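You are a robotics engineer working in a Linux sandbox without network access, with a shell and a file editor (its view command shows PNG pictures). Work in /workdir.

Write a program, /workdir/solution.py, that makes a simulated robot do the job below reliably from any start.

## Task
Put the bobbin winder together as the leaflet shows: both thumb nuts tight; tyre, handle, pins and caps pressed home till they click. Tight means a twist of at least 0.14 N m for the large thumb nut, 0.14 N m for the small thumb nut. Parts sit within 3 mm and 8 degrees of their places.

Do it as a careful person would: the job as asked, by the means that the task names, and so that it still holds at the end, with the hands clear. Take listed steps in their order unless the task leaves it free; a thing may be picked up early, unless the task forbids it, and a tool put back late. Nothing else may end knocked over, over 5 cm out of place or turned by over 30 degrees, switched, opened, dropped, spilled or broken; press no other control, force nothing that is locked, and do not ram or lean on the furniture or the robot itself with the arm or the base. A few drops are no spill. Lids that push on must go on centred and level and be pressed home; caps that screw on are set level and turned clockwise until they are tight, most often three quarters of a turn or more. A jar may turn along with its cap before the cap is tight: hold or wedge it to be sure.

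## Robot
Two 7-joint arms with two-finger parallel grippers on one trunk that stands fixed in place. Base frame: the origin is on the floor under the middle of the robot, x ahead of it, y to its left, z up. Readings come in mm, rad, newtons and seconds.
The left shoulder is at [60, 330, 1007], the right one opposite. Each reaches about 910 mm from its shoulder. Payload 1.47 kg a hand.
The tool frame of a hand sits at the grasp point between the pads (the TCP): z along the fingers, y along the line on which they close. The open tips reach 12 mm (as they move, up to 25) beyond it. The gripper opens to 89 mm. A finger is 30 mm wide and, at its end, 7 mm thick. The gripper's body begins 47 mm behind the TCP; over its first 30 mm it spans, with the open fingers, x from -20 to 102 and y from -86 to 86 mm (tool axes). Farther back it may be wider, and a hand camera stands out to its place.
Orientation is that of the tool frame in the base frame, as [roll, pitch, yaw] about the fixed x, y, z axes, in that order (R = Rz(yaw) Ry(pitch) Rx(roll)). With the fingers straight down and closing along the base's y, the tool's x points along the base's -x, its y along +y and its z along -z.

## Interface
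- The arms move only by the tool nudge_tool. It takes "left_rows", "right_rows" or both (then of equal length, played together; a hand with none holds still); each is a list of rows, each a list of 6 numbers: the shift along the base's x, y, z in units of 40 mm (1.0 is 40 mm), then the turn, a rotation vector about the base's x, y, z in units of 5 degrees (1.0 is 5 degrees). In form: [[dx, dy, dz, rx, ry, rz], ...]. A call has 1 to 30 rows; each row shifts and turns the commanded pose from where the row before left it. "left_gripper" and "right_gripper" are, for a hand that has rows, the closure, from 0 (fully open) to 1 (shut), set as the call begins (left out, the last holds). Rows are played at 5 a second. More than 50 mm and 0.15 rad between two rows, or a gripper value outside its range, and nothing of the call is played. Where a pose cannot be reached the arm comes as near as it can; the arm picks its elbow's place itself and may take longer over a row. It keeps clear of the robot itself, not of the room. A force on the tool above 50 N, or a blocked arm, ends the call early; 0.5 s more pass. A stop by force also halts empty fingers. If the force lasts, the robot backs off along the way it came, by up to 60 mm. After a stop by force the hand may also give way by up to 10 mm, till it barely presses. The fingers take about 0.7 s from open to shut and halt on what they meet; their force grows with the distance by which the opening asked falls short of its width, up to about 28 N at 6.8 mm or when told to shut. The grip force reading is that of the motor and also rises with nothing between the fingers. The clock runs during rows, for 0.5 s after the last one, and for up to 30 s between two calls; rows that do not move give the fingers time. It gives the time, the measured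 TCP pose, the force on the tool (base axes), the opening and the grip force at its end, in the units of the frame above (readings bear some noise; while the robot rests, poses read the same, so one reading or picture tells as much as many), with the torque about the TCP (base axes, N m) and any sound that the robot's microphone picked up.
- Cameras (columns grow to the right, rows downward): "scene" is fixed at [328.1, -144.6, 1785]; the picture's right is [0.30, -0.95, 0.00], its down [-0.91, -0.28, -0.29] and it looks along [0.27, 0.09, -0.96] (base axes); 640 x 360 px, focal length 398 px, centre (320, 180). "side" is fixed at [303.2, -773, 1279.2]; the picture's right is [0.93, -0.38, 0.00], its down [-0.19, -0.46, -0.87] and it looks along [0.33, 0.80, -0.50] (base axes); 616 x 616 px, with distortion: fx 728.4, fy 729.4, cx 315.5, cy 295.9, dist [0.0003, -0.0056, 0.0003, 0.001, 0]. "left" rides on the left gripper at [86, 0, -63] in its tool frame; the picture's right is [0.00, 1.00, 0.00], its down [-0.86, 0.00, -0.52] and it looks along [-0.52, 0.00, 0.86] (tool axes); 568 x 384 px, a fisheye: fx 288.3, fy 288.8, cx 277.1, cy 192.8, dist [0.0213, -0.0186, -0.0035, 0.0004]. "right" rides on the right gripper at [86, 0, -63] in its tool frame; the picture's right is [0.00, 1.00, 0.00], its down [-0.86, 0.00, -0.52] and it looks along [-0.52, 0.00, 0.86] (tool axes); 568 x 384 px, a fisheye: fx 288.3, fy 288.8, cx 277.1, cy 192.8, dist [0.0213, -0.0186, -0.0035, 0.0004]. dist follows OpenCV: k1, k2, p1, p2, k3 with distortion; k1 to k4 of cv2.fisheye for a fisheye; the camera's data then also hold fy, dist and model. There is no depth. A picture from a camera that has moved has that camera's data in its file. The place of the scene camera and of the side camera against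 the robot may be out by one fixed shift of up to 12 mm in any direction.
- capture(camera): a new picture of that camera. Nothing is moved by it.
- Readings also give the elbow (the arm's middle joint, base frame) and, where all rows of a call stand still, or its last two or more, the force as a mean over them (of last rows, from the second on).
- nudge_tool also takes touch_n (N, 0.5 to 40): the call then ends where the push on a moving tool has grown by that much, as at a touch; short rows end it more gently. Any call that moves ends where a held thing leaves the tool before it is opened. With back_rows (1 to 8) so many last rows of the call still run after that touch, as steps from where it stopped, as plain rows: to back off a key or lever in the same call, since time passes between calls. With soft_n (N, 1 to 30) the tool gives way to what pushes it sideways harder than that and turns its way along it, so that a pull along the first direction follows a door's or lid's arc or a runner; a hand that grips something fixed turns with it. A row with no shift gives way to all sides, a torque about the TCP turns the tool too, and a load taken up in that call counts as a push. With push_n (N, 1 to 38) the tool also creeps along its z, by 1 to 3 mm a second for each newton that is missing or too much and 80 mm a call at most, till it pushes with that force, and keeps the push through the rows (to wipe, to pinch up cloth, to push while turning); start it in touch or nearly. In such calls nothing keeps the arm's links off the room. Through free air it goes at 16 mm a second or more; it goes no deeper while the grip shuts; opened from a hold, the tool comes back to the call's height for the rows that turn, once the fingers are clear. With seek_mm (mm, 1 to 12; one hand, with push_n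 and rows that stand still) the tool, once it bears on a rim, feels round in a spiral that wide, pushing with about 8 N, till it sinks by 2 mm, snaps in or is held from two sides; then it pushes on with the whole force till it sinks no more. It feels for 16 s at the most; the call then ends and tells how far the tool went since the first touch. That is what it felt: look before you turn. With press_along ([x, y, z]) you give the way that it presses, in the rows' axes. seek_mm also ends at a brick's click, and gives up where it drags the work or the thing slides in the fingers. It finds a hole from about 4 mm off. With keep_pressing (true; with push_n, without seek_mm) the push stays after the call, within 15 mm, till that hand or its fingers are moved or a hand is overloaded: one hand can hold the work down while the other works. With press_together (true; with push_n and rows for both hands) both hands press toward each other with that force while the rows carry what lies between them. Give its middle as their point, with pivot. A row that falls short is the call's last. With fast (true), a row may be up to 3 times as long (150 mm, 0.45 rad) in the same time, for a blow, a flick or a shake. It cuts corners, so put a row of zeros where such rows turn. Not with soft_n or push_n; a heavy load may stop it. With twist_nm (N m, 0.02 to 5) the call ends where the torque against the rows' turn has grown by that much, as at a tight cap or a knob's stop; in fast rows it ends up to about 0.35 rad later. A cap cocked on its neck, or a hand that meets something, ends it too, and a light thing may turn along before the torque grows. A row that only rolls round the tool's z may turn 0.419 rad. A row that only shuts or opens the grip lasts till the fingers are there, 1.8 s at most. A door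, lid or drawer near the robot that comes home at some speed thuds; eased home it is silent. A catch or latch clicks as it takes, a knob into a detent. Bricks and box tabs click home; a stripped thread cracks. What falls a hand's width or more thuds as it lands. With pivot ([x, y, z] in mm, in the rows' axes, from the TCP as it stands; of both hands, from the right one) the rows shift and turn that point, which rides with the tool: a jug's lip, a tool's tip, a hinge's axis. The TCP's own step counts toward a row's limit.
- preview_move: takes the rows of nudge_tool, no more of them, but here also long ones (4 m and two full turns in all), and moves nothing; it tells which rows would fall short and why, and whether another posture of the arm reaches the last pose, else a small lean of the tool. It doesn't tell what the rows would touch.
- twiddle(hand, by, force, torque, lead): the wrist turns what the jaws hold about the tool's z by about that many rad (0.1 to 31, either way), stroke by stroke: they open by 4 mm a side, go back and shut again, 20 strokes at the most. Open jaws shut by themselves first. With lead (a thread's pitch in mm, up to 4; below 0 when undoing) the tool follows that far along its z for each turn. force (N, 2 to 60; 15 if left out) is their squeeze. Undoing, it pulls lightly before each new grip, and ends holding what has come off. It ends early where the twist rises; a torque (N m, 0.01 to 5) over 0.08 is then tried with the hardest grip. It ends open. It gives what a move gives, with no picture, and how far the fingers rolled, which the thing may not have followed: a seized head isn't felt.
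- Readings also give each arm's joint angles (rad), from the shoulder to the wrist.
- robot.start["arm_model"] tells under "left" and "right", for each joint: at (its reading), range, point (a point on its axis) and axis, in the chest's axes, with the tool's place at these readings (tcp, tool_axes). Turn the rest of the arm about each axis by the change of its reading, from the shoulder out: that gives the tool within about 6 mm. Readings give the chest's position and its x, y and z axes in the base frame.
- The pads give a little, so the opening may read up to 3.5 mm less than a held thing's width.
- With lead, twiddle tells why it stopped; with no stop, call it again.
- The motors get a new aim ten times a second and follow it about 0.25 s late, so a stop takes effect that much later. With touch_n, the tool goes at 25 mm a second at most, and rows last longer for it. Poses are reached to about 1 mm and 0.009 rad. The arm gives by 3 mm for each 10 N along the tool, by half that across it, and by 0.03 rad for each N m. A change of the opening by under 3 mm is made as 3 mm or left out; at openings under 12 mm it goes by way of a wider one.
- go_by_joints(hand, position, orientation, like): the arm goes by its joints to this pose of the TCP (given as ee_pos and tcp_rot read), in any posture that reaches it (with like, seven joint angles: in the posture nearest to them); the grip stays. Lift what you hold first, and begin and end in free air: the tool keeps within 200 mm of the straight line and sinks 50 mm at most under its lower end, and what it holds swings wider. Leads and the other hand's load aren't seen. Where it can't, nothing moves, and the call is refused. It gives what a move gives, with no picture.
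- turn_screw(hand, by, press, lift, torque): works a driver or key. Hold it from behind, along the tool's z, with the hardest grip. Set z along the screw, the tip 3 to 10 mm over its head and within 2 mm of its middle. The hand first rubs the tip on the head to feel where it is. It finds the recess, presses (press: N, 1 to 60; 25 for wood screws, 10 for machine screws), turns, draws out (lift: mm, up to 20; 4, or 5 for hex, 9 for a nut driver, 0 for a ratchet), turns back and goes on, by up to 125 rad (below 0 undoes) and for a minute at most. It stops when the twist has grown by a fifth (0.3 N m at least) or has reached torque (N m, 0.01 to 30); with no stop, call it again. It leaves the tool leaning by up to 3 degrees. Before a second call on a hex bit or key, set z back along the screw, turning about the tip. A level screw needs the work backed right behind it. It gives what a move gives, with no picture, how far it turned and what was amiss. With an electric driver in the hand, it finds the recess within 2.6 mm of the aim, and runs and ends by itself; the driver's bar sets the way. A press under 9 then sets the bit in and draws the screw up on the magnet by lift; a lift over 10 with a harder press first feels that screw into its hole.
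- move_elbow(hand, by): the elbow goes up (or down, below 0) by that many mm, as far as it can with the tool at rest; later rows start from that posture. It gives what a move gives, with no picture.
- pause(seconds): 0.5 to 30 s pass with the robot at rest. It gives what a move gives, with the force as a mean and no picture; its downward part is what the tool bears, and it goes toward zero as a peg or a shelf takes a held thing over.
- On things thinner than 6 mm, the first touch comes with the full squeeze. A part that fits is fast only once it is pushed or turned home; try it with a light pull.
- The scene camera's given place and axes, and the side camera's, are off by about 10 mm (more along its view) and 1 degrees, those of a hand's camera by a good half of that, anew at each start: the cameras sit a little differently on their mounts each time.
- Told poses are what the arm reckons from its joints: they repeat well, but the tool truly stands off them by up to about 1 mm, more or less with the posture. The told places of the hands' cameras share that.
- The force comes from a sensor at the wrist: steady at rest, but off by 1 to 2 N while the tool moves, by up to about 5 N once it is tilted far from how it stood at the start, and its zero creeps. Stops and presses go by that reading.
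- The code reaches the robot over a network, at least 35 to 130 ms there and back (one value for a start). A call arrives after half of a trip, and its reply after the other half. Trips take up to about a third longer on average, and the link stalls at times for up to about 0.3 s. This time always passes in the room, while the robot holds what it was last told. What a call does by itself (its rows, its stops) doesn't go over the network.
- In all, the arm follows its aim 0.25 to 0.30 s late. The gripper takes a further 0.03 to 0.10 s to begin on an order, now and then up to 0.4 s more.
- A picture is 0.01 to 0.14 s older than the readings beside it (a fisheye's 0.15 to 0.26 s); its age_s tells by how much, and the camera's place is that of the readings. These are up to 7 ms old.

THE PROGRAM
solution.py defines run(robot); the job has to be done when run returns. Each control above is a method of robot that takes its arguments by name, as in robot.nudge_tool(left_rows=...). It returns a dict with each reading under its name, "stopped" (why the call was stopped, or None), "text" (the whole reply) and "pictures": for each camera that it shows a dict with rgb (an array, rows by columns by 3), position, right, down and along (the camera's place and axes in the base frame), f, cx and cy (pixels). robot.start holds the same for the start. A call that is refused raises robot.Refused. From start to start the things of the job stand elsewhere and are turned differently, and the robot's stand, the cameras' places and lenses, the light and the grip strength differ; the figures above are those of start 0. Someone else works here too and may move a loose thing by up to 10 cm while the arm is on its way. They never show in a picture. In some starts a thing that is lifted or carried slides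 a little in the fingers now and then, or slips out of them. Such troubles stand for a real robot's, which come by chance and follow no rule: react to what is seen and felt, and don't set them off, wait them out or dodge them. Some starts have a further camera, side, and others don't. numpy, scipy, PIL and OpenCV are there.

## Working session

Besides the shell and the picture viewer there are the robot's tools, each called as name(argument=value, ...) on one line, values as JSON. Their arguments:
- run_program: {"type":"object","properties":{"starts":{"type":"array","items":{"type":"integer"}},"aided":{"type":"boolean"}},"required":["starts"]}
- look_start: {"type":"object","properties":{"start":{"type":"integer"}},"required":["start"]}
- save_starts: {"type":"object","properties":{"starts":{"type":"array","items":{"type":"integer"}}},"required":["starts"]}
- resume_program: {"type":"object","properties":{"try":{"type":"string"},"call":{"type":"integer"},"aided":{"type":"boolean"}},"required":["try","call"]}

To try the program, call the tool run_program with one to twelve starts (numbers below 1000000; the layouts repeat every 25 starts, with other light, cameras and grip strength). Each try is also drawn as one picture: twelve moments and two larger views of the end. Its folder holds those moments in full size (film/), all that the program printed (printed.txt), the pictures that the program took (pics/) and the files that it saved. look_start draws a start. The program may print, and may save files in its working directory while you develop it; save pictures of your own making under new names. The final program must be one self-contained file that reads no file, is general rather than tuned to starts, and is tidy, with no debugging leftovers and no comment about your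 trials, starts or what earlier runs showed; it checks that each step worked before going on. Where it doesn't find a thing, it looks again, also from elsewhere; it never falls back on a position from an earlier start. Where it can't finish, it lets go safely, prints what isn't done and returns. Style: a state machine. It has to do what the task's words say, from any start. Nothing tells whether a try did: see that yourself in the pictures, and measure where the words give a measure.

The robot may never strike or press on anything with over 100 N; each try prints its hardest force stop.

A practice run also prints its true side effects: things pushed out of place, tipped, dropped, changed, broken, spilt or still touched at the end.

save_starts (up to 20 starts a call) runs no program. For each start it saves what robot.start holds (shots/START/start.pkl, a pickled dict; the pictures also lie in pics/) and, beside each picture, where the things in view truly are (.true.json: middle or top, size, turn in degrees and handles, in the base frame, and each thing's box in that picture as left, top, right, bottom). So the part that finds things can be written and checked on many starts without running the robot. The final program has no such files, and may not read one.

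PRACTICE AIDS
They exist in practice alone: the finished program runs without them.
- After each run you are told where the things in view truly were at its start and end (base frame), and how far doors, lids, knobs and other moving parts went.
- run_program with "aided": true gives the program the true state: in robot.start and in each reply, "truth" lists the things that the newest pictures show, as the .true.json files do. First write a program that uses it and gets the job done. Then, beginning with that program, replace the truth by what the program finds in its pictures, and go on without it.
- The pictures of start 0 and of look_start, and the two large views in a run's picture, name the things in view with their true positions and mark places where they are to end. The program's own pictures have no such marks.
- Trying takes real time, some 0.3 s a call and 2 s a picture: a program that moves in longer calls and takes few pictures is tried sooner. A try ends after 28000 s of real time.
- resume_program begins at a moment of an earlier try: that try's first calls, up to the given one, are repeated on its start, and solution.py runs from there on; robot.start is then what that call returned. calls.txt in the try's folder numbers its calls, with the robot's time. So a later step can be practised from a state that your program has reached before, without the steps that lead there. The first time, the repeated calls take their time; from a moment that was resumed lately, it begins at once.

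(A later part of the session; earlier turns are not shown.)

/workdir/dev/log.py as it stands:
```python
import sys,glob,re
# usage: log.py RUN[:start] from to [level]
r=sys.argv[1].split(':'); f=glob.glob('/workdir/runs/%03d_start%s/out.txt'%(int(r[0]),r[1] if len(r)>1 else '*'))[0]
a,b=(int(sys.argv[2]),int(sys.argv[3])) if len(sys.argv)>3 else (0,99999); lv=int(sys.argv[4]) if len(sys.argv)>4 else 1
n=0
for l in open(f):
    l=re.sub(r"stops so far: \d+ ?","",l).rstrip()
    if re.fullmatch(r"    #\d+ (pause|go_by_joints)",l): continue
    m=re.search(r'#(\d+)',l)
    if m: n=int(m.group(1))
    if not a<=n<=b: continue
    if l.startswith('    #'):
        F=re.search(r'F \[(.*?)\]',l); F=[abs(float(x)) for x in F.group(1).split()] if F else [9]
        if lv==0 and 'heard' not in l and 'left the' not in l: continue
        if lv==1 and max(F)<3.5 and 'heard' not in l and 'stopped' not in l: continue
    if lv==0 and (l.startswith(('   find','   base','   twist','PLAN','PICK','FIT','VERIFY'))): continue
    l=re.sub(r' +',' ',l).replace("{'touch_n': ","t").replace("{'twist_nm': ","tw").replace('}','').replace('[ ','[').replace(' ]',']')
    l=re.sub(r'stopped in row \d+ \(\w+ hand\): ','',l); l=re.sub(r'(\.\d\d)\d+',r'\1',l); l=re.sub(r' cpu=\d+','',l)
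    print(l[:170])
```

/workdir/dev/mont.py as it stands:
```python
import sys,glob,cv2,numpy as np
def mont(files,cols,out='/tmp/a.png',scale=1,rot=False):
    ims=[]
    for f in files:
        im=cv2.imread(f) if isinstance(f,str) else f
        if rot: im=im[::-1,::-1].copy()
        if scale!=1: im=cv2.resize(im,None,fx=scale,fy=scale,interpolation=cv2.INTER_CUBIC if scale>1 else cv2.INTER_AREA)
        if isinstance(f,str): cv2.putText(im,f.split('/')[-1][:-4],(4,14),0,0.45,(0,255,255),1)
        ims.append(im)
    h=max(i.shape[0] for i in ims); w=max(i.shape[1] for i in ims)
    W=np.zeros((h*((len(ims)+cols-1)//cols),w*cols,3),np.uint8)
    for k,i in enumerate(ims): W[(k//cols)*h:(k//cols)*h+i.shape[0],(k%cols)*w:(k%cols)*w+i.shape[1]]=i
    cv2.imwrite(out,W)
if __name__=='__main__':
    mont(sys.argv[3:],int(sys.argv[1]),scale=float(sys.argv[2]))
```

```bash
cd /workdir && python dev/log.py 23 0 9999 1
```

```text
FIT #959 spool pin t=0
 base 31 [736.24 -10.2 755.95] 0.05
 held [0.02 -0.06 -0.22] 0.4 m 0.63 slid [-0. 0.07 -0.12] 1.1 m 0.63
 #968 foot [29.5 92.2 9.8] F [-0.3 1.1 -1.3] w 21.2 t4 TOUCH
 #974 foot [29.6 92.3 8.4] F [0.3 1.4 -0.7] w 21.2 t4 TOUCH
 #976 foot [29.6 92.4 8.] F [-2.6 2.6 5.9] w 21.2
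 #977 foot [29.3 92.4 7.5] F [1. 0.9 4.7] w 21.2
 #978 foot [29.5 92.7 5.7] F [0.6 0.4 6.5] w 21.2
 #979 foot [29.6 92.7 5.1] F [0.1 0.9 10.5] w 21.2
VERIFY #982 spool pin t=1457
 base 62 [736.27 -10.14 755.95] 0.1
 on post [(2.0, 1, 0.44, 0.79), (5.6, 1, 0.62, 0.79)]
PRESS #990 spool pin t=1467
 press [l l20 to-3 y0 top o14 c0.3]
 base 69 [736.25 -10.08 755.95] 0.07
 #998 tcp [35.6 89.2 55.9] F [-0.2 0.8 -0.9] w 14.0 t4 TOUCH
 #1004 tcp [36.8 89. 57.4] F [-0.5 1.4 7.7] w 6.0
 #1005 tcp [36.5 89.1 57.3] F [1.7 1. 10.5] w 6.0
 #1006 tcp [36.7 88.9 56.4] F [1.3 0.3 13.3] w 6.0
 #1007 tcp [36.7 88.9 56.1] F [0.1 0.9 16.9] w 6.0
 #1008 tcp [36.5 89.3 50.9] F [3. 0.2 14.9] w 6.0 heard: snap
VERIFY #1011 spool pin t=1493
 base 62 [736.32 -10.01 755.95] 0.1
 on post [(0.3, 0, 0.56, 0.81), (0.3, 0, 0.56, 0.81)]
Fitted: spool pin
INSPECT #1020 thread guide t=1502
 seen thread guide [822.7 172.8 755.] moved [0.5 2.1 0.1] tilt 90 hd 167 m 0.52 c 0.58 thread_guide:43
PLAN #1031 thread guide t=1514
PICK #1031 thread guide t=1514
 carry 9.3 grip 4.9 [l l45 to-1 y-0 top o22 c1.7] [l l45 to16 y0 low o22 c2.8]
 hover [0.37 -0.13 -0.02] 0.51 42
FIT #1040 thread guide t=1528
 base 49 [736.39 -9.79 755.95] 0.09
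 held [-0.09 -0.39 0.12] 1.0 m 0.37 slid [-0.24 -0.11 0.08] 2.4 m 0.38
 #1051 foot [40.9 39.1 6.8] F [2.2 -0.8 -1.2] w 13.6 t4 TOUCH
 #1053 foot [40.7 39.2 6.8] F [-1.2 -0.3 5.4] w 13.6
 #1054 foot [40.9 39.1 5.1] F [-0.1 -0.6 7.5] w 13.6
 #1055 foot [40.9 39.1 4.8] F [-0.3 0.1 10.5] w 13.6
VERIFY #1058 thread guide t=1551
 base 72 [735.99 -9.73 755.95] 0.08
 on post [(0.8, 1, 0.33, 0.68), (4.7, 1, 0.5, 0.71)]
PRESS #1070 thread guide t=1567
 press [l l25 to0 y0 top o0 c0.5]
 base 72 [736.5 -10.13 755.95] 0.07
 #1076 tcp [43.5 38.9 81.2] F [0.2 0.4 -0.7] w 0.0 t4 TOUCH
 #1079 tcp [43.8 39.1 81.1] F [0.6 1. 7.1] w 0.0
 #1080 tcp [43.7 38.5 80.7] F [1. 0.9 10.8] w 0.0
 #1081 tcp [43.6 38.7 79.5] F [0.8 0.8 13.2] w 0.0
 #1082 tcp [44.3 38.9 79.2] F [0.8 1. 16.6] w 0.0
 #1083 tcp [43. 39.1 75.5] F [1.4 0.5 16.2] w 0.0 heard: snap
VERIFY #1085 thread guide t=1587
 base 73 [736.43 -10.27 755.95] 0.08
 on post [(-0.6, 1, 0.47, 0.72), (-0.6, 1, 0.47, 0.72)]
Fitted: thread guide
INSPECT #1095 felt pad t=1596
 seen felt pad [677.5 194.9 757.2] moved [0.5 -0. 0.5] tilt 1 hd -9 m 0.55 c 0.66 felt_pad:40
PLAN #1107 felt pad t=1609
PICK #1107 felt pad t=1609
 carry 0.8 grip 0.5 [l l14 to5 y-0 top o42 c0.2] [l l15 to-3 y0 top o42 c0.2]
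 hover [-0.48 -0.32 0.] 0.46 29
FIT #1117 felt pad t=1624
 base 69 [736.3 -10.15 755.95] 0.05
 held [0.06 0.11 -0.33] 0.8 m 0.50 slid [-1.98 1.08 -3.63] 1.6 m 0.60
 #1127 foot [30.4 91.4 21.2] F [0.5 0.4 -1.1] w 33.6 t4 TOUCH
VERIFY #1129 felt pad t=1640
 base 54 [736.26 -10.03 755.95] 0.08
 on post [(-0.1, 1, 0.58, 0.62), (-0.0, 1, 0.58, 0.62)]
Fitted: felt pad
INSPECT #1139 brass bobbin t=1650
 seen brass bobbin [583.7 -468.9 745.8] moved [-0.5 0.2 -0.] tilt 0 hd 28 m 0.60 c 0.43 brass_bobbin:47
PLAN #1150 brass bobbin t=1664
PICK #1150 brass bobbin t=1664
 carry 1.8 grip 1.4 [r l15 to-0 y0 top o28 c0.2] [r l15 to-3 y0 top o28 c0.2]
 hover [0.36 -0.17 -0.07] 0.66 55
FIT #1160 brass bobbin t=1678
 base 76 [736.05 -10.13 755.95] 0.05
 held [0.12 -0.2 -0.17] 0.2 m 0.63 slid [-1.11 -0.56 -2.17] 1.2 m 0.69
 #1170 foot [0.5 0.7 30.5] F [-1.1 0.5 3.6] w 20.0 t4
VERIFY #1172 brass bobbin t=1696
 base 70 [736.09 -10.04 755.95] 0.05
 on post [(0.1, 0, 0.51, 0.58), (0.1, 0, 0.51, 0.58)]
Fitted: brass bobbin
INSPECT #1182 cotton spool t=1706
 seen cotton spool [772. 264.8 769.5] moved [-0. 0.2 0.3] tilt 0 hd 54 m 0.67 c 0.70 cotton_spool:94
PLAN #1190 cotton spool t=1717
PICK #1190 cotton spool t=1717
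 carry 0.4 grip 0.0 [l l15 to5 y0 top o36 c0.2] [l l15 to-3 y0 top o36 c0.2]
 hover [0.17 -0.21 0.08] 0.59 73
FIT #1202 cotton spool t=1733
 base 66 [736.13 -9.94 755.95] 0.06
 held [0.03 0.05 -0.38] 0.4 m 0.65 slid [-0.35 0.22 -1.16] 0.6 m 0.66
 #1211 foot [30.8 91.8 26.1] F [0.5 0. -1.6] w 28.0 t4 TOUCH
VERIFY #1213 cotton spool t=1749
 base 59 [736.37 -9.96 755.95] 0.1
 on post [(0.2, 0, 0.67, 0.72), (0.2, 0, 0.67, 0.72)]
Fitted: cotton spool
INSPECT #1222 bobbin cap t=1758
 seen bobbin cap [672.1 -260.5 755.6] moved [0.3 0.1 0.1] tilt 0 hd 37 m 0.65 c 0.70 bobbin_cap:38
PLAN #1232 bobbin cap t=1770
PICK #1232 bobbin cap t=1770
 carry 1.7 grip 1.3 [r l15 to39 y-0 top o24 c0.2] [r l15 to-3 y0 top o24 c0.2]
 hover [-0.15 0.18 0.01] 0.60 31
FIT #1242 bobbin cap t=1785
 base 74 [736.1 -10.1 755.95] 0.05
 held [0.03 0.17 0.03] 0.1 m 0.48 slid [-2.04 -0.9 -4.67] 0.5 m 0.49
 #1251 foot [0.5 0.3 45.6] F [-0.4 1. 1.] w 15.6 t4 TOUCH
 #1253 foot [0.6 0.1 45.5] F [-0.8 1.3 6.7] w 15.6
 #1254 foot [0.4 0.2 45.4] F [0.8 1.5 9.6] w 15.6
 #1255 foot [0.5 0.2 45.4] F [0.1 1.1 13.3] w 15.6
VERIFY #1258 bobbin cap t=1806
 base 78 [735.81 -9.94 755.95] 0.05
 on post [(2.0, 0, 0.41, 0.74), (3.1, 4, 0.5, 0.72)]
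PRESS #1266 bobbin cap t=1814
 press [r l20 to-3 y0 top o0 c0.3]
 base 83 [736.05 -10.23 755.95] 0.04
 #1272 tcp [5.8 3.7 88.] F [-1.4 1. 4.] w 0.0 t4
 #1273 tcp [5.1 3.2 88.1] F [-0.6 1.8 7.3] w 0.0
 #1274 tcp [5.6 3.3 87.9] F [-2.2 1. 11.5] w 0.0
 #1275 tcp [5.6 3.3 87.8] F [-1.8 1.2 14.8] w 0.0
 #1276 tcp [5.5 3.3 87.6] F [-2.5 1.5 18.3] w 0.0
 #1277 tcp [5.3 3.6 86.5] F [-2.4 1.6 21.2] w 0.0 heard: snap
VERIFY #1279 bobbin cap t=1833
 base 78 [735.93 -10. 755.95] 0.04
 on post [(1.2, 0, 0.45, 0.73), (2.0, 4, 0.49, 0.71)]
Fitted: bobbin cap
INSPECT #1286 spool cap t=1840
 seen spool cap [676.9 264.6 753.2] moved [-0.1 -0.1 0.2] tilt 0 hd 55 m 0.82 c 0.77 spool_cap:63
PLAN #1298 spool cap t=1854
PICK #1298 spool cap t=1854
 carry 2.2 grip 1.4 [l l15 to-1 y0 top o34 c0.6] [l l15 to-3 y0 top o34 c0.2]
 hover [0.21 0.16 0.03] 0.73 52
FIT #1308 spool cap t=1868
 base 62 [736.04 -10.05 755.95] 0.05
 held [-0.2 0. -0.04] 0.5 m 0.52 slid [-0.12 -0.04 0.09] 1.1 m 0.53
 #1316 foot [30.5 91.6 70.9] F [0.1 1.1 -1.1] w 25.6 t4 TOUCH
 #1319 foot [30.4 91.9 70.8] F [0.2 0.7 7.9] w 25.6
 #1320 foot [30.3 91.8 70.8] F [0.1 0.9 10.4] w 25.6
VERIFY #1323 spool cap t=1888
 base 61 [736.26 -10.02 755.95] 0.11
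 on post [(1.8, 0, 0.64, 0.84), (2.0, 0, 0.65, 0.84)]
PRESS #1330 spool cap t=1895
 press [l l20 to-3 y0 top o0 c0.3]
 base 69 [736.25 -10.09 755.95] 0.05
 #1336 tcp [36.5 89.2 111.9] F [-0.2 0.7 -0.8] w 0.0 t4 TOUCH
 #1339 tcp [35.8 89.8 111.7] F [1.4 0.4 7.1] w 0.0
 #1340 tcp [35.7 89.4 111.5] F [0.2 0.2 10.5] w 0.0
 #1341 tcp [36.2 89.2 111.4] F [-0.9 0. 14.3] w 0.0
 #1342 tcp [36.2 89.3 111.3] F [0.6 0.5 17.6] w 0.0
 #1343 tcp [36.3 89.2 111.1] F [0. 0.2 20.9] w 0.0
 #1344 tcp [35.9 89.8 109.8] F [0.2 0.9 24.9] w 0.0 heard: snap
VERIFY #1346 spool cap t=1916
 base 62 [736.41 -9.95 755.95] 0.1
 on post [(1.1, 0, 0.63, 0.82), (1.2, 2, 0.63, 0.82)]
Fitted: spool cap
LEAVE #1352 t=1922
The bobbin winder is put together.
END t=1930
```

```bash
cd /workdir; ls; cat solution.py; wc -l src/*; cat dev/harness.py
```

```text
dev
pics
runs
shots
solution.py
src
start0
import sys; sys.path.insert(0,'/workdir/dev')
from harness import *
import s80_job; s80_job.HELD_PUSH=12
def run(robot): play(robot,(18,4),959,until=lambda j,s:s in(State.RECOVER,State.SURVEY))
      0 src/__pycache__
    120 src/s10_geom.py
    137 src/s20_shape.py
    135 src/s25_parts.py
    245 src/s30_view.py
    172 src/s35_base.py
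     99 src/s40_kin.py
    174 src/s45_room.py
    319 src/s50_find.py
    216 src/s60_arm.py
    355 src/s70_plan.py
    601 src/s80_job.py
   2573 total
import sys,os,glob,pickle,time,traceback; sys.path[:0]=['/workdir/src','/workdir/dev']
import s10_geom, s80_job
from s80_job import *
from draw import overlay
from mont import mont
np.set_printoptions(precision=2,suppress=True,linewidth=250,legacy='1.25')
SINGLE={('k',k.name):k for k in KINDS}; SINGLE.update({('s',k.name):k.shape for k in KINDS}); SINGLE.update({('t',i):s for i,s in enumerate(LEAFLET)})
SINGLE.update({('f',i):s for i,s in enumerate([*FIXTURES.values(),PEG,SOCKET,BOSS])})
IDS={id(v):k for k,v in SINGLE.items()}
class Pk(pickle.Pickler):
    def persistent_id(s,o):
        if id(o) in IDS: return IDS[id(o)]
        if isinstance(o,Spy): return ('robot',0)
    def reducer_override(s,o):
        if isinstance(o,View): d=dict(vars(o)); d['rgb']=None; d['mask']=None; return (revive,(d,))
        return NotImplemented
def revive(d):
    v=View.__new__(View); v.__dict__.update(d); f=glob.glob(WHERE[0]+'/../'+v.file+'.png'); v.rgb=cv2.imread(f[0])[...,::-1].copy() if f else None; return v
WHERE=['.']
def dump(o,f): Pk(open(f,'wb')).dump(o)
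def load(f,robot=None):
    WHERE[0]=os.path.dirname(os.path.abspath(f))
    u=pickle.Unpickler(open(f,'rb')); u.persistent_load=lambda k:robot if k[0]=='robot' else SINGLE[k]; return u.load()
def rundir(run,k=None): return glob.glob('/workdir/runs/%03d_start%s/'%(int(run),'*' if k is None else k))[0]
def st_repr(st):
    z=st.pose.rot[:,2]; return '[%s l%.0f to%.0f y%.0f %s o%.0f c%.1f]'%(st.arm.side[0],angle(z,-UP),wrap(heading(z)-st.arm.joints.azimuth(st.pose.p)),np.degrees(np.arcsin(st.pose.rot[2,1])),'top' if st.pose.rot[2,0]>=0 else 'low',st.opening,st.cost)
Stance.__repr__=st_repr
class Spy:
    def __init__(s,robot,n=0): s.robot=robot; s.start=robot.start; s.Refused=robot.Refused; s.n=n; s.job=None; s.clock=0; s.truth={}
    def do(s,name,a):
        try: return getattr(s.robot,name)(**a)
        except s.Refused as e: print('    REFUSED',name,e); raise
    def __getattr__(s,name):
        def call(**a):
            r=s.do(name,a); s.n+=1; s.clock=r.get('clock',s.clock)
            ex=' '.join(l for l in r['text'].split('\n') if l and not l.startswith(('left_','right_','clock','chest','left joints','right joints')))
            ex=re.sub(r'stops so far: \d+ ?','',ex); ex=ex.replace('the force on the tool changed by as much as was asked','TOUCH').split('; the commanded')[0][:200]
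            if name=='nudge_tool':
                h='left' if 'left_rows' in a else 'right'; opts={k:v for k,v in a.items() if k in('touch_n','push_n','twist_nm')}
                if opts or ex or a.get(h+'_gripper')==1 or abs(r[h+'_wrist_force'][2])>4.5:
                    arm=[x for x in s.job.arms if x.side==h][0]; P=Pose(np.array(r[h+'_ee_pos'])+arm.offset,Rotation.from_euler('xyz',r[h+'_tcp_rot']).as_matrix())
                    w=s.job.room.base.into(arm.held.moved(P).foot if arm.held else P.p) if s.job.room else P.p
                    print('    #%d'%s.n,'foot' if arm.held else 'tcp',w.round(1),'F',np.round(r[h+'_wrist_force'],1),'w',r[h+'_gripper_width'],opts or '',ex)
            elif ex and name!='capture': print('    #%d'%s.n,name,ex)
            return r
        return call
def play(robot,frm=None,call=None,until=None,edit=None):
    sys.stdout=open('out.txt','w',1); spy=Spy(robot,call or 0); ims=[]; t0=time.process_time(); os.makedirs('ck',exist_ok=True)
    if frm is None: job,state=Job(spy),State.CALIBRATE
    else:
        job,state=load(sorted(glob.glob(rundir(*frm)+'ck/%04d_*.pkl'%call))[0],spy)
        for a in job.arms: a.read(robot.start)
    spy.job=job
    look=Arm.look
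    os.makedirs('v',exist_ok=True)
    def looking(a): v=look(a); v.file='v/%04d'%spy.n; cv2.imwrite(v.file+'.png',v.rgb[...,::-1]); return v
    Arm.look=looking
    def show_(patch,shape,fit,text,extra=''):
        ims.append(overlay(patch,[(shape,fit)],170,'%d %s %s\n%s'%(spy.n,text,'%.2f'%fit.match if hasattr(fit,'match') else '',extra))); mont(ims,10,'fits.png')
    def state_(job,state):
        print('%s #%d %s t=%.0f cpu=%.0f'%(state.name,spy.n,job.steps[0].kind.name if job.steps else '',spy.clock,time.process_time()-t0))
        if not glob.glob('ck/%04d_*'%spy.n): dump((job,state),'ck/%04d_%s.pkl'%(spy.n,state.name))
        if until and until(job,state): raise SystemExit
    def error_(e):
        if not isinstance(e,Setback): traceback.print_exc(file=sys.stdout); raise SystemExit
    def fs(f): return ' '.join('%s:%.0f'%(k.name.replace(' ','_'),s.score) for k,s in f.sightings.items())
    def survey_(job,views):
        dump((job.room,views),'ck/survey_%04d.pkl'%spy.n)
        for f in job.finds:
            if f.kind or f.best.score>12: print('   find',f.kind and f.kind.name,f.body.centre.round(),'tilt %.0f'%angle(f.body.axis,UP),fs(f))
    def inspect_(job,old,new,views):
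        dump((job.room,old,views,job.steps),'ck/inspect_%04d.pkl'%spy.n)
        if new:
            s=new.sightings.get(old.body.kind,new.best); b=s.body; print('   seen',b.kind.name,b.centre.round(1),'moved',(b.centre-old.body.centre).round(1),'tilt %.0f hd %.0f m %.2f c %.2f'%(angle(b.axis,UP),heading(b.axis),s.match,s.colour),fs(new))
        else: b=old.body; print('   nothing at',b.kind.name,b.centre.round())
        for v in views: show_(Patch(v,b.centre,b.shape.size+10),b.shape,b,'insp',b.kind.name)
    def verify_(job,seat,seen,views):
        dump((job.room,job.step,seat,views),'ck/verify_%04d.pkl'%spy.n)
        for v in views: show_(Patch(v,seat.centre,seat.shape.size+10),seat.shape,seen.body,'ver %.2f'%seen.match,seat.kind.name)
    HOOKS.update(log=print,show=show_,state=state_,error=error_,survey=survey_,inspect=inspect_,verify=verify_)
    if edit: state=edit(job,state) or state
    try: job.run(state)
    except SystemExit: pass
    print('END t=%.0f cpu=%.0f'%(spy.clock,time.process_time()-t0))wc: src/__pycache__: Is a directory
```

```bash
cd /workdir; cat src/s80_job.py
```

```text
from s70_plan import *
# ----------------------------------------------------------------------------
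# The job, as a state machine
# ----------------------------------------------------------------------------

# Views for calibrating: shift from the base's middle toward the arm, lean, roll and distance.
CALIBRATION_VIEWS = ((0, 31, 0, 230), (40, 20, 70, 200), (40, 15, 130, 190), (0, 48, 0, 200),
                     (40, 20, -70, 200), (40, 15, -130, 190), (50, 15, 0, 190))
SEAT_SLACK = 1.5        # the hand is planned to stop this far short of the seat
TIGHT = 0.21            # N m; half as much again as the task asks
LIGHT_PUSH, HELD_PUSH, PUSH = 7.0, 24.0, 37.0
CRANK_SLACK = 3.5
MOST_SETBACKS, MOST_SURVEYS, MOST_MOVES, MOST_PRESSES, MOST_TURNS = 8, 4, 12, 3, 10    # for each step


class State(Enum):
    CALIBRATE = auto()      # find the base, and from it how each camera sits on its hand
    SURVEY = auto()         # map the table and find the loose parts
    INSPECT = auto()        # look closely at the part that is next
    PLAN = auto()           # choose a grip, or a neighbour that has to go first
    PICK = auto()
    SET_DOWN = auto()       # leave the part on the table, to be gripped anew
    FIT = auto()            # bring the part onto its post
    PRESS = auto()
    SCREW = auto()
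    VERIFY = auto()
    TURN_WHEEL = auto()     # bring the crank to where the leaflet shows it
    RECOVER = auto()
    LEAVE = auto()
    END = auto()


class Job:
    """Each state is the method of the same name, which returns the next state or raises a Setback."""

    def __init__(self, robot):
        self.arms = [Arm(robot, side) for side in ('left', 'right')]
        self.arm = self.arms[0]     # the one that is away from home
        self.room = None
        self.steps = list(LEAFLET)  # still to do
        self.finds = []
        self.errands = []           # finds to be moved aside first
        self.target = self.carry = None
        self.proud = 0.0            # how far the part on its post still is above its seat
        self.felt_home = False
        self.count = Counter()

    def run(self, state=State.CALIBRATE):
        while state is not State.END:
            HOOKS.get('state', lambda *a: 0)(self, state)  #DEV
            try:
                state = getattr(self, state.name.lower())()
            except Exception as setback:
                HOOKS.get('error', lambda *a: 0)(setback)  #DEV
                print(f'Setback in {state.name}: {setback}')
                self.count['setbacks'] += 1
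                beyond = self.count['setbacks'] - MOST_SETBACKS
                state = State.RECOVER if beyond <= 0 else State.LEAVE if beyond <= 3 else State.END
        missing = ', '.join(step.kind.name for step in self.steps)
        print(f'Not done: {missing}.' if missing else 'The bobbin winder is put together.')

    @property
    def step(self):
        return self.steps[0]

    # --- helpers

    def planner(self, body):
        return Planner(self.arms, self.room, body, self.count['setbacks'])

    def use(self, arm):
        """Gives the table to this arm."""
        if arm is not self.arm:
            self.arm.travel(self.arm.home, self.room)
        self.arm = arm
        return arm

    def spend(self, what, most):
        """Counts an attempt, and tells whether it is still allowed in this step."""
        self.count[what] += 1
        return self.count[what] <= most

    def sort_finds(self):
        """Decides what each find is, and enters the likely ones in the room."""
        identify(self.finds, [step.kind for step in self.steps if step not in self.room.fitted])
        self.room.loose = [find.body for find in self.finds if find.kind or find.best.score > CLEAR_SCORE]

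    def replace_find(self, old, new):
        self.finds = [find for find in self.finds + [new] if find not in (old, None)]
        self.errands = [new if find is old else find for find in self.errands if new or find is not old]
        self.sort_finds()

    def note(self, body):
        """Enters a part that has just been left somewhere."""
        self.replace_find(None, Find({body.kind: Sighting(body, 1.0, 1.0, CLEAR_SCORE)}))

    def track_base(self, view, point):
        """Brings the base to where this view sees it, most exactly at this point; gives the shift there."""
        base = self.room.base
        seen, count = base_in_view(view, base)
        for guess in base_guesses(view, base.p[2])[:2]:
            if guess.rot[:, 0] @ base.rot[:, 0] < 0:
                guess = guess.turned(turn([0, 0, 180]), guess.p)
            other, other_count = base_in_view(view, guess, (9, 5, 3, 2), (3.0, 0.25))
            if other_count > max(count + 12, 45):
                seen, count = other, other_count
        spot = base.into(point)[:2]
        if count >= 45:
            seen = levelled(seen, spot)
            if norm(seen.out([*spot, 0]) - base.out([*spot, 0])) < 2.5:
                seen = base.toward(seen, min((count - 30) / 45, 1))
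            self.room.move_base(Pose(np.r_[seen.p[:2], base.p[2]], seen.rot))
        log('   base', count, self.room.base.p, round(heading(self.room.base.rot[:, 0]), 2))  #DEV
        return self.room.base.out([*spot, 0]) - base.out([*spot, 0])

    def close_views(self, body):
        """Two close views of the body, by the arm that is at work if it is not much the farther one."""
        planner = self.planner(body)
        for arm in sorted(self.arms, key=lambda arm: norm(arm.joints.shoulder - body.centre) - 60 * (arm is self.arm)):
            poses = planner.viewpoints(arm)
            if poses:
                self.use(arm)
                views = []
                for pose in sorted(poses, key=lambda pose: norm(rotvec_of(pose.rot @ arm.pose.rot.T))):
                    arm.travel(pose, self.room, 0)
                    views.append(arm.look())
                return views
        raise Setback(f'no camera gets near the {body.kind.name}')

    def hover(self, stance, aside=0):
        """Brings the hand over a body on the base, and gives the stance's pose as the base is seen from there."""
        arm = self.use(stance.arm)
        arm.travel(stance.pose.shifted(UP * (HOVER + self.proud) + aside), self.room, stance.opening)
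        shift = self.track_base(arm.look(), stance.body.centre)
        if norm(shift) > 8:
            raise Setback('the base has been moved')
        return stance.pose.shifted(shift)

    def finishing(self):
        """The state that follows once the part is on its post."""
        return State.SCREW if self.step.finish is Finish.SCREW and not self.felt_home else State.VERIFY

    def step_done(self):
        print(f'Fitted: {self.steps.pop(0).kind.name}')
        self.count.clear()
        self.felt_home, self.proud = False, 0.0
        return State.INSPECT if self.steps else State.LEAVE

    # --- getting to know the place

    def calibrate(self):
        for arm in self.arms:
            if not arm.is_at(arm.home):
                arm.swing(arm.home, arm.joints.posture(arm.home, 0)[0])
            arm.open_to(0)
        for arm in self.arms:
            if not arm.calibrated:
                self.calibrate_camera(self.use(arm))
        return State.SURVEY

    def locate_base(self, arm, heights):
        """Looks for the base from high up, from one place after the other."""
        for ahead, aside in ((620, -200), (620, 50), (470, -200), (470, 50), (560, -400)):
            pose = aimed(arm.joints.shoulder + [ahead, arm.sign * aside, -250], hand_frame(0, 31), 380)
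            arm.swing(pose, arm.joints.posture(pose, 0)[0])
            base = search_base(arm.look(), heights)
            if base:
                return base
        raise Setback('the base is not in sight')

    def calibrate_camera(self, arm):
        base = self.locate_base(arm, arm.joints.shoulder[2] - 250 + np.array([0, -30, 30, -60, 60, -90]))
        room, views = Room(base), []
        for aside, lean, roll, distance in CALIBRATION_VIEWS:
            point = base.p + [0, arm.sign * aside, 0]
            poses = [aimed(point, hand_frame(arm.joints.azimuth(point), lean + more, roll), distance) for more in range(0, 30, 5)]
            poses = [pose.shifted(UP * max(base.p[2] + 100 - pose.p[2], 0)) for pose in poses]
            pose = next((pose for pose in poses if arm.posture(pose, room)[0] is not None), None)
            if pose:
                arm.travel(pose, room)
                views.append(arm.look())
        _, base, trusted = calibrate(views, base)
        if not trusted:
            raise Setback(f'the pictures of the {arm.side} camera do not agree')
        room = Room(faced(base, views))
        arm.mount, base, _ = calibrate(views, room.base, self.feel_height(arm, room))
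        arm.cast = colour_cast([view.correct(arm.mount) for view in views], base)
        log('  calibrated', arm.side, arm.mount, base.p, room.base.p)  #DEV
        if self.room is None:
            self.room = Room(base)
        else:
            gap = self.room.base.p - base.p
            arm.offset = gap if norm(gap) < 4 else gap * UP
            self.room.move_base(base.shifted(arm.offset))
        arm.calibrated = True
        arm.rest()

    def feel_height(self, arm, room):
        """Touches bare places of the base with the finger tips, and gives its height, or None."""
        for spot in ((-38, 15 * arm.sign - 10), (38, -25)):
            point = room.base.out([*spot, 0])
            rot = hand_frame(arm.joints.azimuth(point), 20 if spot[0] > 0 else 15)
            pose = Pose(point - rot @ [-PAD_HALF, 0, tip_reach(0)], rot)
            if arm.posture(pose, room)[0] is not None:
                arm.travel(pose.shifted(UP * HOVER), room)
                arm.descend(pose.shifted(UP * 5), 4, 0)
                if not arm.stopped:
                    arm.shift(-UP * 10, pace=0.5, touch_n=3)
                touched = arm.stopped
                arm.rest()
                height = arm.pose.out(hand_points(arm.width)[0])[:, 2].min()
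                arm.rise(HOVER + 10)
                if touched and abs(height - point[2]) < 4:
                    return height
        return None

    def survey(self):
        if not self.spend('surveys', MOST_SURVEYS):
            return State.LEAVE
        room, views = self.room, []
        if self.finds or room.fitted:
            self.arm.travel(self.arm.home, room)
            base = self.locate_base(self.arm, [room.base.p[2]])
            if base.rot[:, 0] @ room.base.rot[:, 0] < 0:
                base = base.turned(turn([0, 0, 180]), base.p)
            if norm(base.p[:2] - room.base.p[:2]) > 2:
                room.move_base(Pose(np.r_[base.p[:2], room.base.p[2]], base.rot))
        other = self.count['surveys'] % 2 == 0
        for arm in sorted(self.arms, key=lambda arm: arm is not self.arm):
            views += self.sweep_table(self.use(arm), other)
        mosaic = Mosaic(views, room)
        area = map_room(mosaic, room)
        kinds = [step.kind for step in self.steps if step not in room.fitted]
        self.finds = find_parts(views, mosaic, area, room, kinds)
        self.sort_finds()
        HOOKS.get('survey', lambda *a: 0)(self, views)  #DEV
        self.errands = [find for find in self.finds if find.kind and self.will_be_shut_in(find.body)]
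        return State.INSPECT

    def sweep_table(self, arm, other):
        """Views from above of the arm's half of the table; `other` takes them from between the usual places."""
        room, relief, views = self.room, self.room.overview(), []
        for row, aside in enumerate(range(0 if other else 60, 600, 140)):
            for ahead in ((-225, -110, 10) if other else (-170, -50, 70))[::-1 if row % 2 else 1]:
                point = np.array([room.base.p[0] + ahead, room.base.p[1] + arm.sign * aside, room.table])
                pose = aimed(point, hand_frame(arm.joints.azimuth(point) / 2, 31), 200 if other else 220)
                pose = pose.shifted(UP * max(32 - relief.gap(pose.out(arm.cloud(0)), 12), 0))
                if arm.posture(pose, room)[0] is not None:
                    arm.travel(pose, room, 0)
                    views.append(arm.look())
        return views

    def will_be_shut_in(self, body):
        """Whether the parts that go on the base before this one will make it much harder to grip."""
        if norm(body.centre - self.room.base.p) > 280:
            return False
        later = copy.copy(self.room)
        earlier = itertools.takewhile(lambda step: step.kind is not body.kind, LEAFLET)
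        later.fitted = {step: self.room.seat_of(step) for step in earlier}
        cost = Planner(self.arms, later, body).grasp_cost()
        return cost > 6 and cost > Planner(self.arms, self.room, body).grasp_cost() + 2.5

    # --- fetching a part

    def inspect(self):
        kind = self.step.kind
        choices = [find for find in self.finds if find.kind is kind]
        needed = sum(step.kind is kind for step in self.steps)
        if self.felt_home and sum(find.claim(kind) > 0.85 for find in choices) < needed:
            self.room.fitted[self.step] = self.room.seat_of(self.step)
            self.sort_finds()
            return self.step_done()
        self.felt_home = False
        if not choices:
            return State.SURVEY
        old = self.errands[-1] if self.errands else max(choices, key=lambda find: find.claim(kind))
        views = self.close_views(old.body)
        new = find_again(old, views, self.room, [step.kind for step in self.steps])
        HOOKS.get('inspect', lambda *a: 0)(self, old, new, views)  #DEV
        if new:
            new.sightings = {other: seen for other, seen in new.sightings.items() if new.claim(other) > 0.45}
            new = new if new.sightings else None
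        self.replace_find(old, new)
        if new is None or not (new in self.errands or new.kind is kind):
            return State.INSPECT if self.spend('moves', MOST_MOVES) else State.LEAVE
        if new.kind is WHEEL:
            new.body.crank = find_crank(new.body, views, False, range(0, 360, 2))[0]
        self.target = new
        return State.PLAN

    def plan(self):
        if not self.spend('moves', MOST_MOVES):
            return State.LEAVE
        body = self.target.body
        planner = self.planner(body)
        hindrance = self.hindrance(planner)
        if hindrance:
            self.errands.append(hindrance)
            return State.INSPECT
        if self.target in self.errands:
            self.errands.remove(self.target)
            self.carry = planner.aside()
            return State.PICK if self.carry else State.INSPECT
        seat = self.room.seat_of(self.step)
        self.carry = planner.first_carry(replace(seat, centre=seat.centre + UP * SEAT_SLACK))
        if not self.carry:
            raise Setback(f'there is no way to grip the {body.kind.name}')
        return State.PICK

    def hindrance(self, planner):
        """A loose neighbour that lies on the target or keeps the fingers from it, or None."""
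        body = planner.body
        near = [find for find in self.finds if find.body in self.room.loose and find.body is not body
                and find not in self.errands and not self.count[find.kind]
                and norm(find.body.centre - body.centre) < body.shape.size + find.body.shape.size + 35]
        own = Relief(body.centre, 150, np.inf)
        own.heights[own.cells(body.points())] = body.centre[2]
        gains = {find: 10.0 * np.any(find.body.points()[:, 2] > own.under(find.body.points()) + 3) for find in near}
        cost = planner.grasp_cost() if near else 0
        if cost > 7:
            gains = {find: max(gain, cost - planner.grasp_cost([find.body])) for find, gain in gains.items()}
        worst = max(gains, key=gains.get, default=None)
        if worst is None or gains[worst] < 3:
            return None
        self.count[worst.kind] += 1
        return worst

    def pick(self):
        take = self.carry.take
        arm, body = self.use(take.arm), take.body
        log('  carry %.1f grip %.1f' % (self.carry.cost, take.grip.cost), take, self.carry.put)  #DEV
        arm.travel(take.pose.shifted(UP * HOVER), self.room, take.opening)
        patch = Patch(arm.look(), body.centre, body.shape.size + 10)
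        fit = refine(body.shape, [patch], Fit(body.centre, body.axis), spread=(1.2, 1.2, 0.3), lean=0.5)
        show(patch, body.shape, fit, 'hover'); log('   hover', fit.centre - body.centre, '%.2f %.0f' % (fit.match, fit.evidence))  #DEV
        if fit.match < 0.16 and fit.evidence < -4:
            raise Setback(f'the {body.kind.name} is no longer there')
        shift = (fit.centre - body.centre) * [1, 1, 0] * np.clip(fit.match / 0.15 - 1, 0, 1)
        pose = take.pose.shifted(shift)
        arm.descend(pose, 4)
        if not arm.is_at(pose, 2.5):
            raise Setback(f'the fingers met something on their way to the {body.kind.name}')
        arm.grip(take.grip.width, body.kind.name)
        arm.held = replace(body, centre=body.centre + shift).moved(arm.pose.inverse())
        arm.held.centre[1], arm.held.axis = 0, unit(arm.held.axis * [1, 0, 1])
        self.replace_find(self.target, None)
        arm.rise(HOVER, pace=8)
        on_base = (np.abs(self.room.base.into(self.carry.put.body.centre)[:2]) < BASE_HALF).all()
        return State.FIT if on_base else State.SET_DOWN

    def set_down(self):
        self.lay_down(self.carry.put)
        return State.INSPECT

    def lay_down(self, put):
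        arm = self.arm
        arm.travel(put.pose.shifted(UP * HOVER), self.room)
        arm.descend(put.pose.shifted(-UP * 3), 2.5, 9)
        body = replace(put.body, centre=np.r_[arm.load().centre[:2], put.body.centre[2]])
        if angle(body.axis, UP) < body.shape.tipping:
            body = replace(body, centre=body.centre + UP * (body.shape.height / 2 - body.shape.depth(body.axis)), axis=UP)
        arm.open_to(put.opening)
        self.note(body)
        arm.rise(HOVER)

    # --- mounting it

    def fit(self):
        arm, step = self.arm, self.step
        arm.clicked = False
        for reach in (1.5, 2.8):
            zero = self.line_up()
            if self.thread_on(zero, reach):
                break
        else:
            raise Setback(f'the {step.kind.name} does not go onto its place')
        arm.descend(self.poised(step.seat - 3, False), 4, 9)
        if step.finish is Finish.CLICK:
            arm.bear_down(zero, HELD_PUSH, self.poised(step.seat - 1.5).p[2])
        elif step.finish is Finish.REST and self.foot_height() > step.seat + 2.5:
            arm.bear_down(zero, LIGHT_PUSH, self.poised(step.seat + 1).p[2])
        self.proud = max(self.foot_height() - step.seat, 0)
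        self.felt_home = arm.clicked if step.finish is Finish.CLICK else step.finish is Finish.REST and self.proud < 4
        self.room.fitted[step] = replace(self.room.seat_of(step), crank=arm.load().crank)
        arm.open_to(self.carry.put.opening)
        arm.rise(HOVER)
        return self.finishing()

    def thread_on(self, zero, reach):
        """Dabs the part at its post, then at places round it, and tells whether it has found its way on."""
        arm, entry = self.arm, self.step.entry
        rim = entry
        for offset in [np.zeros(3)] + [reach * level(yaw) for yaw in range(0, 360, 360 // int(4 * reach))]:
            arm.glide_free(self.poised(rim + 3).shifted(offset), pace=5)
            arm.descend(self.poised(entry - 4).shifted(offset), 4, 8)
            rim = max(rim, self.foot_height())
            if arm.stopped:
                arm.bear_down(zero, LIGHT_PUSH, self.poised(entry - 3.5).p[2])
            if arm.clicked or self.foot_height() < max(rim - 3.5, entry - 2.8):
                return True
            arm.shift(UP * (rim + 3 - self.foot_height()), pace=5)
        return False

    def line_up(self):
        """Holds the part over its post, looks at both, and brings it down to just above the entry."""
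        arm, step, room, put = self.arm, self.step, self.room, self.carry.put
        for _ in range(2):
            seat = room.seat_of(step)
            top = max(room.relief(seat.centre, 80).under(seat.points()).max(), room.base.p[2] + step.entry)
            pose = put.pose.shifted(seat.centre - put.body.centre + UP * (top + 14 - seat.foot[2]))
            arm.glide(pose) if norm((pose.p - arm.pose.p)[:2]) < 8 and arm.is_at(pose, 60) else arm.travel(pose, room)
            view = arm.look()
            if norm(self.track_base(view, seat.centre)) < 8:
                break
        if step.post is CRANK_POST:
            crank, match = find_crank(room.wheel(), [view], False, np.arange(-8, 8.1, 0.5))
            log('   crank', heading(room.wheel().crank), heading(crank), match)  #DEV
            room.wheel().crank = crank if match > 0.25 else room.wheel().crank
        self.look_in_hand(view)
        zero = arm.force
        arm.glide_free(self.poised(top + 8 - room.base.p[2]), pace=5)
        return zero

    def look_in_hand(self, view):
        """Corrects where the part sits between the fingers, also if it has slid."""
        arm, load = self.arm, self.arm.load()
        patch = Patch(view, load.centre, load.shape.size + 16)
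        closing = arm.pose.rot[:, 1]
        was_up = arm.pose.rot @ self.carry.take.pose.rot[2]
        sideways = unit(cross(closing, was_up))
        frame = np.array([sideways, closing, cross(sideways, closing)]).T
        fit = refine(load.shape, [patch], Fit(load.centre, load.axis), spread=(2, 0.7, 0.5), lean=1, frame=frame)
        slid = max((refine(load.shape, [patch], Fit(load.centre - UP * down, load.axis), spread=(1.5, 0.7, 1.5), lean=3,
                           frame=frame) for down in (-3, 0, 3, 6, 9)), key=lambda fit: fit.evidence)
        show(patch, load.shape, fit, 'held'); log('   held', fit.centre - load.centre, '%.1f m %.2f' % (angle(fit.axis, load.axis), fit.match), 'slid', slid.centre - load.centre, '%.1f m %.2f' % (angle(slid.axis, load.axis), slid.match))  #DEV
        if slid.match > fit.match + 0.12:
            fit = slid
        if fit.match > 0.2:
            arm.held = replace(load, centre=fit.centre, axis=fit.axis).moved(arm.pose.inverse())

    def poised(self, height, centred=True):
        """The tool's pose that holds the part upright with its foot this high over the base, by default at its post."""
        load, seat = self.arm.load(), self.room.seat_of(self.step)
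        upright = self.arm.pose.turned(turn_between(load.axis, UP), load.foot)
        return upright.shifted((seat.foot + UP * (height - self.step.seat) - load.foot) * [centred, centred, 1])

    def foot_height(self):
        return self.arm.load().foot[2] - self.room.base.p[2]

    def press(self):
        self.count['presses'] += 1
        seat, seen = self.room.fitted[self.step], self.target.body
        stance = self.planner(seat).press()
        if not stance:
            raise Setback(f'the fingers cannot get at the {seat.kind.name}')
        log('  press', stance)  #DEV
        lean = seen.axis * [1, 1, 0]
        home = self.hover(stance, lean * seat.shape.height).shifted(-UP * PRESS_START)
        arm, anchor = self.arm, home.p
        arm.clicked, zero = False, arm.force
        arm.descend(home.shifted(lean * seat.kind.push_face[0] - UP * 3), 4, self.proud + 8)
        if seat.kind.stem:
            arm.shift(UP * 1.5)
            arm.grip(seat.kind.stem, seat.kind.name)
            closing, anchor = arm.pose.rot[:, 1], None
            arm.shift(np.zeros(3), closing * (rotvec_of(turn_between(seen.axis, UP)) @ closing),
                      pivot=(seen.foot - arm.pose.p).tolist())
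        arm.bear_down(zero, PUSH, home.p[2] - 3, anchor)
        self.felt_home, self.proud = arm.clicked, 0.0
        arm.open_to(stance.opening)
        arm.rise(HOVER)
        return State.VERIFY

    def screw(self):
        step, nut = self.step, self.room.fitted[self.step]
        stance = self.planner(nut).sweep(105)
        if not stance:
            raise Setback(f'the fingers cannot get at the {nut.kind.name}')
        log('  sweep', stance.sweep, stance)  #DEV
        start, arm = self.hover(stance), self.arm
        arm.descend(start.shifted(UP * self.proud), 4)
        feed = step.pitch * stance.sweep / 360
        for stroke in range(int((self.proud + 3 * step.pitch) / feed)):
            for _ in range(2):
                if not arm.is_at(start.shifted(UP * self.proud), 1.0):
                    arm.orbit(start.shifted(UP * self.proud), nut.centre + UP * self.proud)
            zero = arm.force, arm.torque
            arm.grip(stance.grip.width, nut.kind.name)
            arm.shift(-UP * (feed + (stroke < 2)), [0, 0, -stance.sweep], pivot=(nut.centre - arm.pose.p).tolist(), twist_nm=0.12)
            self.proud = max(self.proud - feed, 0)
            self.felt_home = bool(arm.stopped) and self.tighten(nut, zero)
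            arm.open_to(stance.opening)
            if self.felt_home:
                break
        arm.rise(HOVER)
        return State.VERIFY

    def tighten(self, nut, zero):
        """Turns on in small steps, and tells whether the twist came up to what is wanted."""
        arm = self.arm
        for _ in range(16):
            twist = (arm.torque - zero[1] + cross(arm.pose.p - nut.centre, arm.force - zero[0]) / 1000)[2]
            log('   twist %.3f' % twist)  #DEV
            if twist > TIGHT:
                return True
            arm.shift(np.zeros(3), [0, 0, -2], pivot=(nut.centre - arm.pose.p).tolist())
        return False

    def verify(self):
        step, room = self.step, self.room
        seat = room.fitted[step]
        views = self.close_views(seat)
        self.track_base(views[-1], seat.centre)
        if step.post in (WHEEL_POST, CRANK_POST) and room.wheel():
            wheel = room.wheel()
            crank, match = find_crank(wheel, views, step.post is CRANK_POST, np.arange(0, 360, 1.5))
            log('   crank', wheel.crank is not None and heading(wheel.crank), heading(crank), match)  #DEV
            wheel.crank = crank if match > 0.2 else wheel.crank
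            seat.centre = room.seat_of(step).centre
        seen = find_on_post(step, seat, views)
        HOOKS.get('verify', lambda *a: 0)(self, seat, seen, views)  #DEV
        self.proud = max(seen.body.centre[2] - seat.centre[2], 0)
        if seen.match < 0.24 or seen.colour < 0.15:
            del room.fitted[step]
            return State.SURVEY
        if step.finish is Finish.SCREW and not (self.felt_home and self.proud < 3):
            self.felt_home = False
            raise Setback(f'the {step.kind.name} is not tight yet')
        if step.finish is Finish.CLICK and not self.felt_home and self.count['presses'] < MOST_PRESSES:
            self.target = Find({step.kind: seen})
            return State.PRESS
        if self.proud > 3 and not (self.felt_home and step.finish is Finish.CLICK):
            del room.fitted[step]
            self.felt_home = False
            self.count['presses'] = 0
            self.note(seen.body)
            raise Setback(f'the {step.kind.name} has not gone all the way down')
        if step.post in (WHEEL_POST, CRANK_POST) and room.wheel() and abs(self.crank_error()) > CRANK_SLACK:
            if self.spend('turns', MOST_TURNS):
                return State.TURN_WHEEL
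        return self.step_done()

    def crank_error(self):
        return wrap(heading(self.room.wheel().crank) - heading(self.room.base.rot[:, 0]) - CRANK_HEADING)

    def turn_wheel(self):
        wheel, error = self.room.wheel(), self.crank_error()
        stance = self.planner(wheel).sweep(abs(error))
        if not stance:
            self.count['turns'] = MOST_TURNS
            return State.VERIFY
        log('  wheel', error, stance.sweep, stance)  #DEV
        by = -np.clip(error, -stance.sweep, stance.sweep)
        if by > 0:
            stance = replace(stance, pose=stance.pose.turned(turn([0, 0, -stance.sweep]), wheel.centre))
        self.proud = 0.0
        pose, arm = self.hover(stance), self.arm
        arm.descend(pose, 4)
        if not arm.is_at(pose, 2.5):
            raise Setback('the fingers met something on their way to the hub')
        arm.grip(stance.grip.width, 'hub')
        arm.shift(np.zeros(3), [0, 0, by], pivot=(wheel.centre - arm.pose.p).tolist(), twist_nm=0.5)
        wheel.crank = turn([0, 0, by]) @ wheel.crank
        arm.open_to(stance.opening)
        arm.rise(HOVER)
        return State.VERIFY

    # --- when things go wrong, and at the end

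    def let_go(self):
        """Takes the hand up and away, leaves what it holds on the table, and brings the arm home."""
        arm = self.arm
        if arm.gripping and arm.held is None:
            arm.open_to(arm.width + 6)
        if arm.pose.p[2] < arm.home.p[2] - 20:
            arm.shift(UP * 50, pace=10)
        if arm.held is not None:
            put = self.planner(arm.held).put_down(arm)
            if not put:
                raise Setback(f'there is no room to put the {arm.held.kind.name} down')
            self.lay_down(put)
        if self.room:
            arm.travel(arm.home, self.room)

    def recover(self):
        self.let_go()
        if not all(arm.calibrated for arm in self.arms):
            return State.CALIBRATE
        if self.step in self.room.fitted:
            return self.finishing()
        return State.INSPECT

    def leave(self):
        self.let_go()
        for arm in self.arms:
            arm.open_to(OPEN)
        return State.END


def run(robot):
    Job(robot).run()
```

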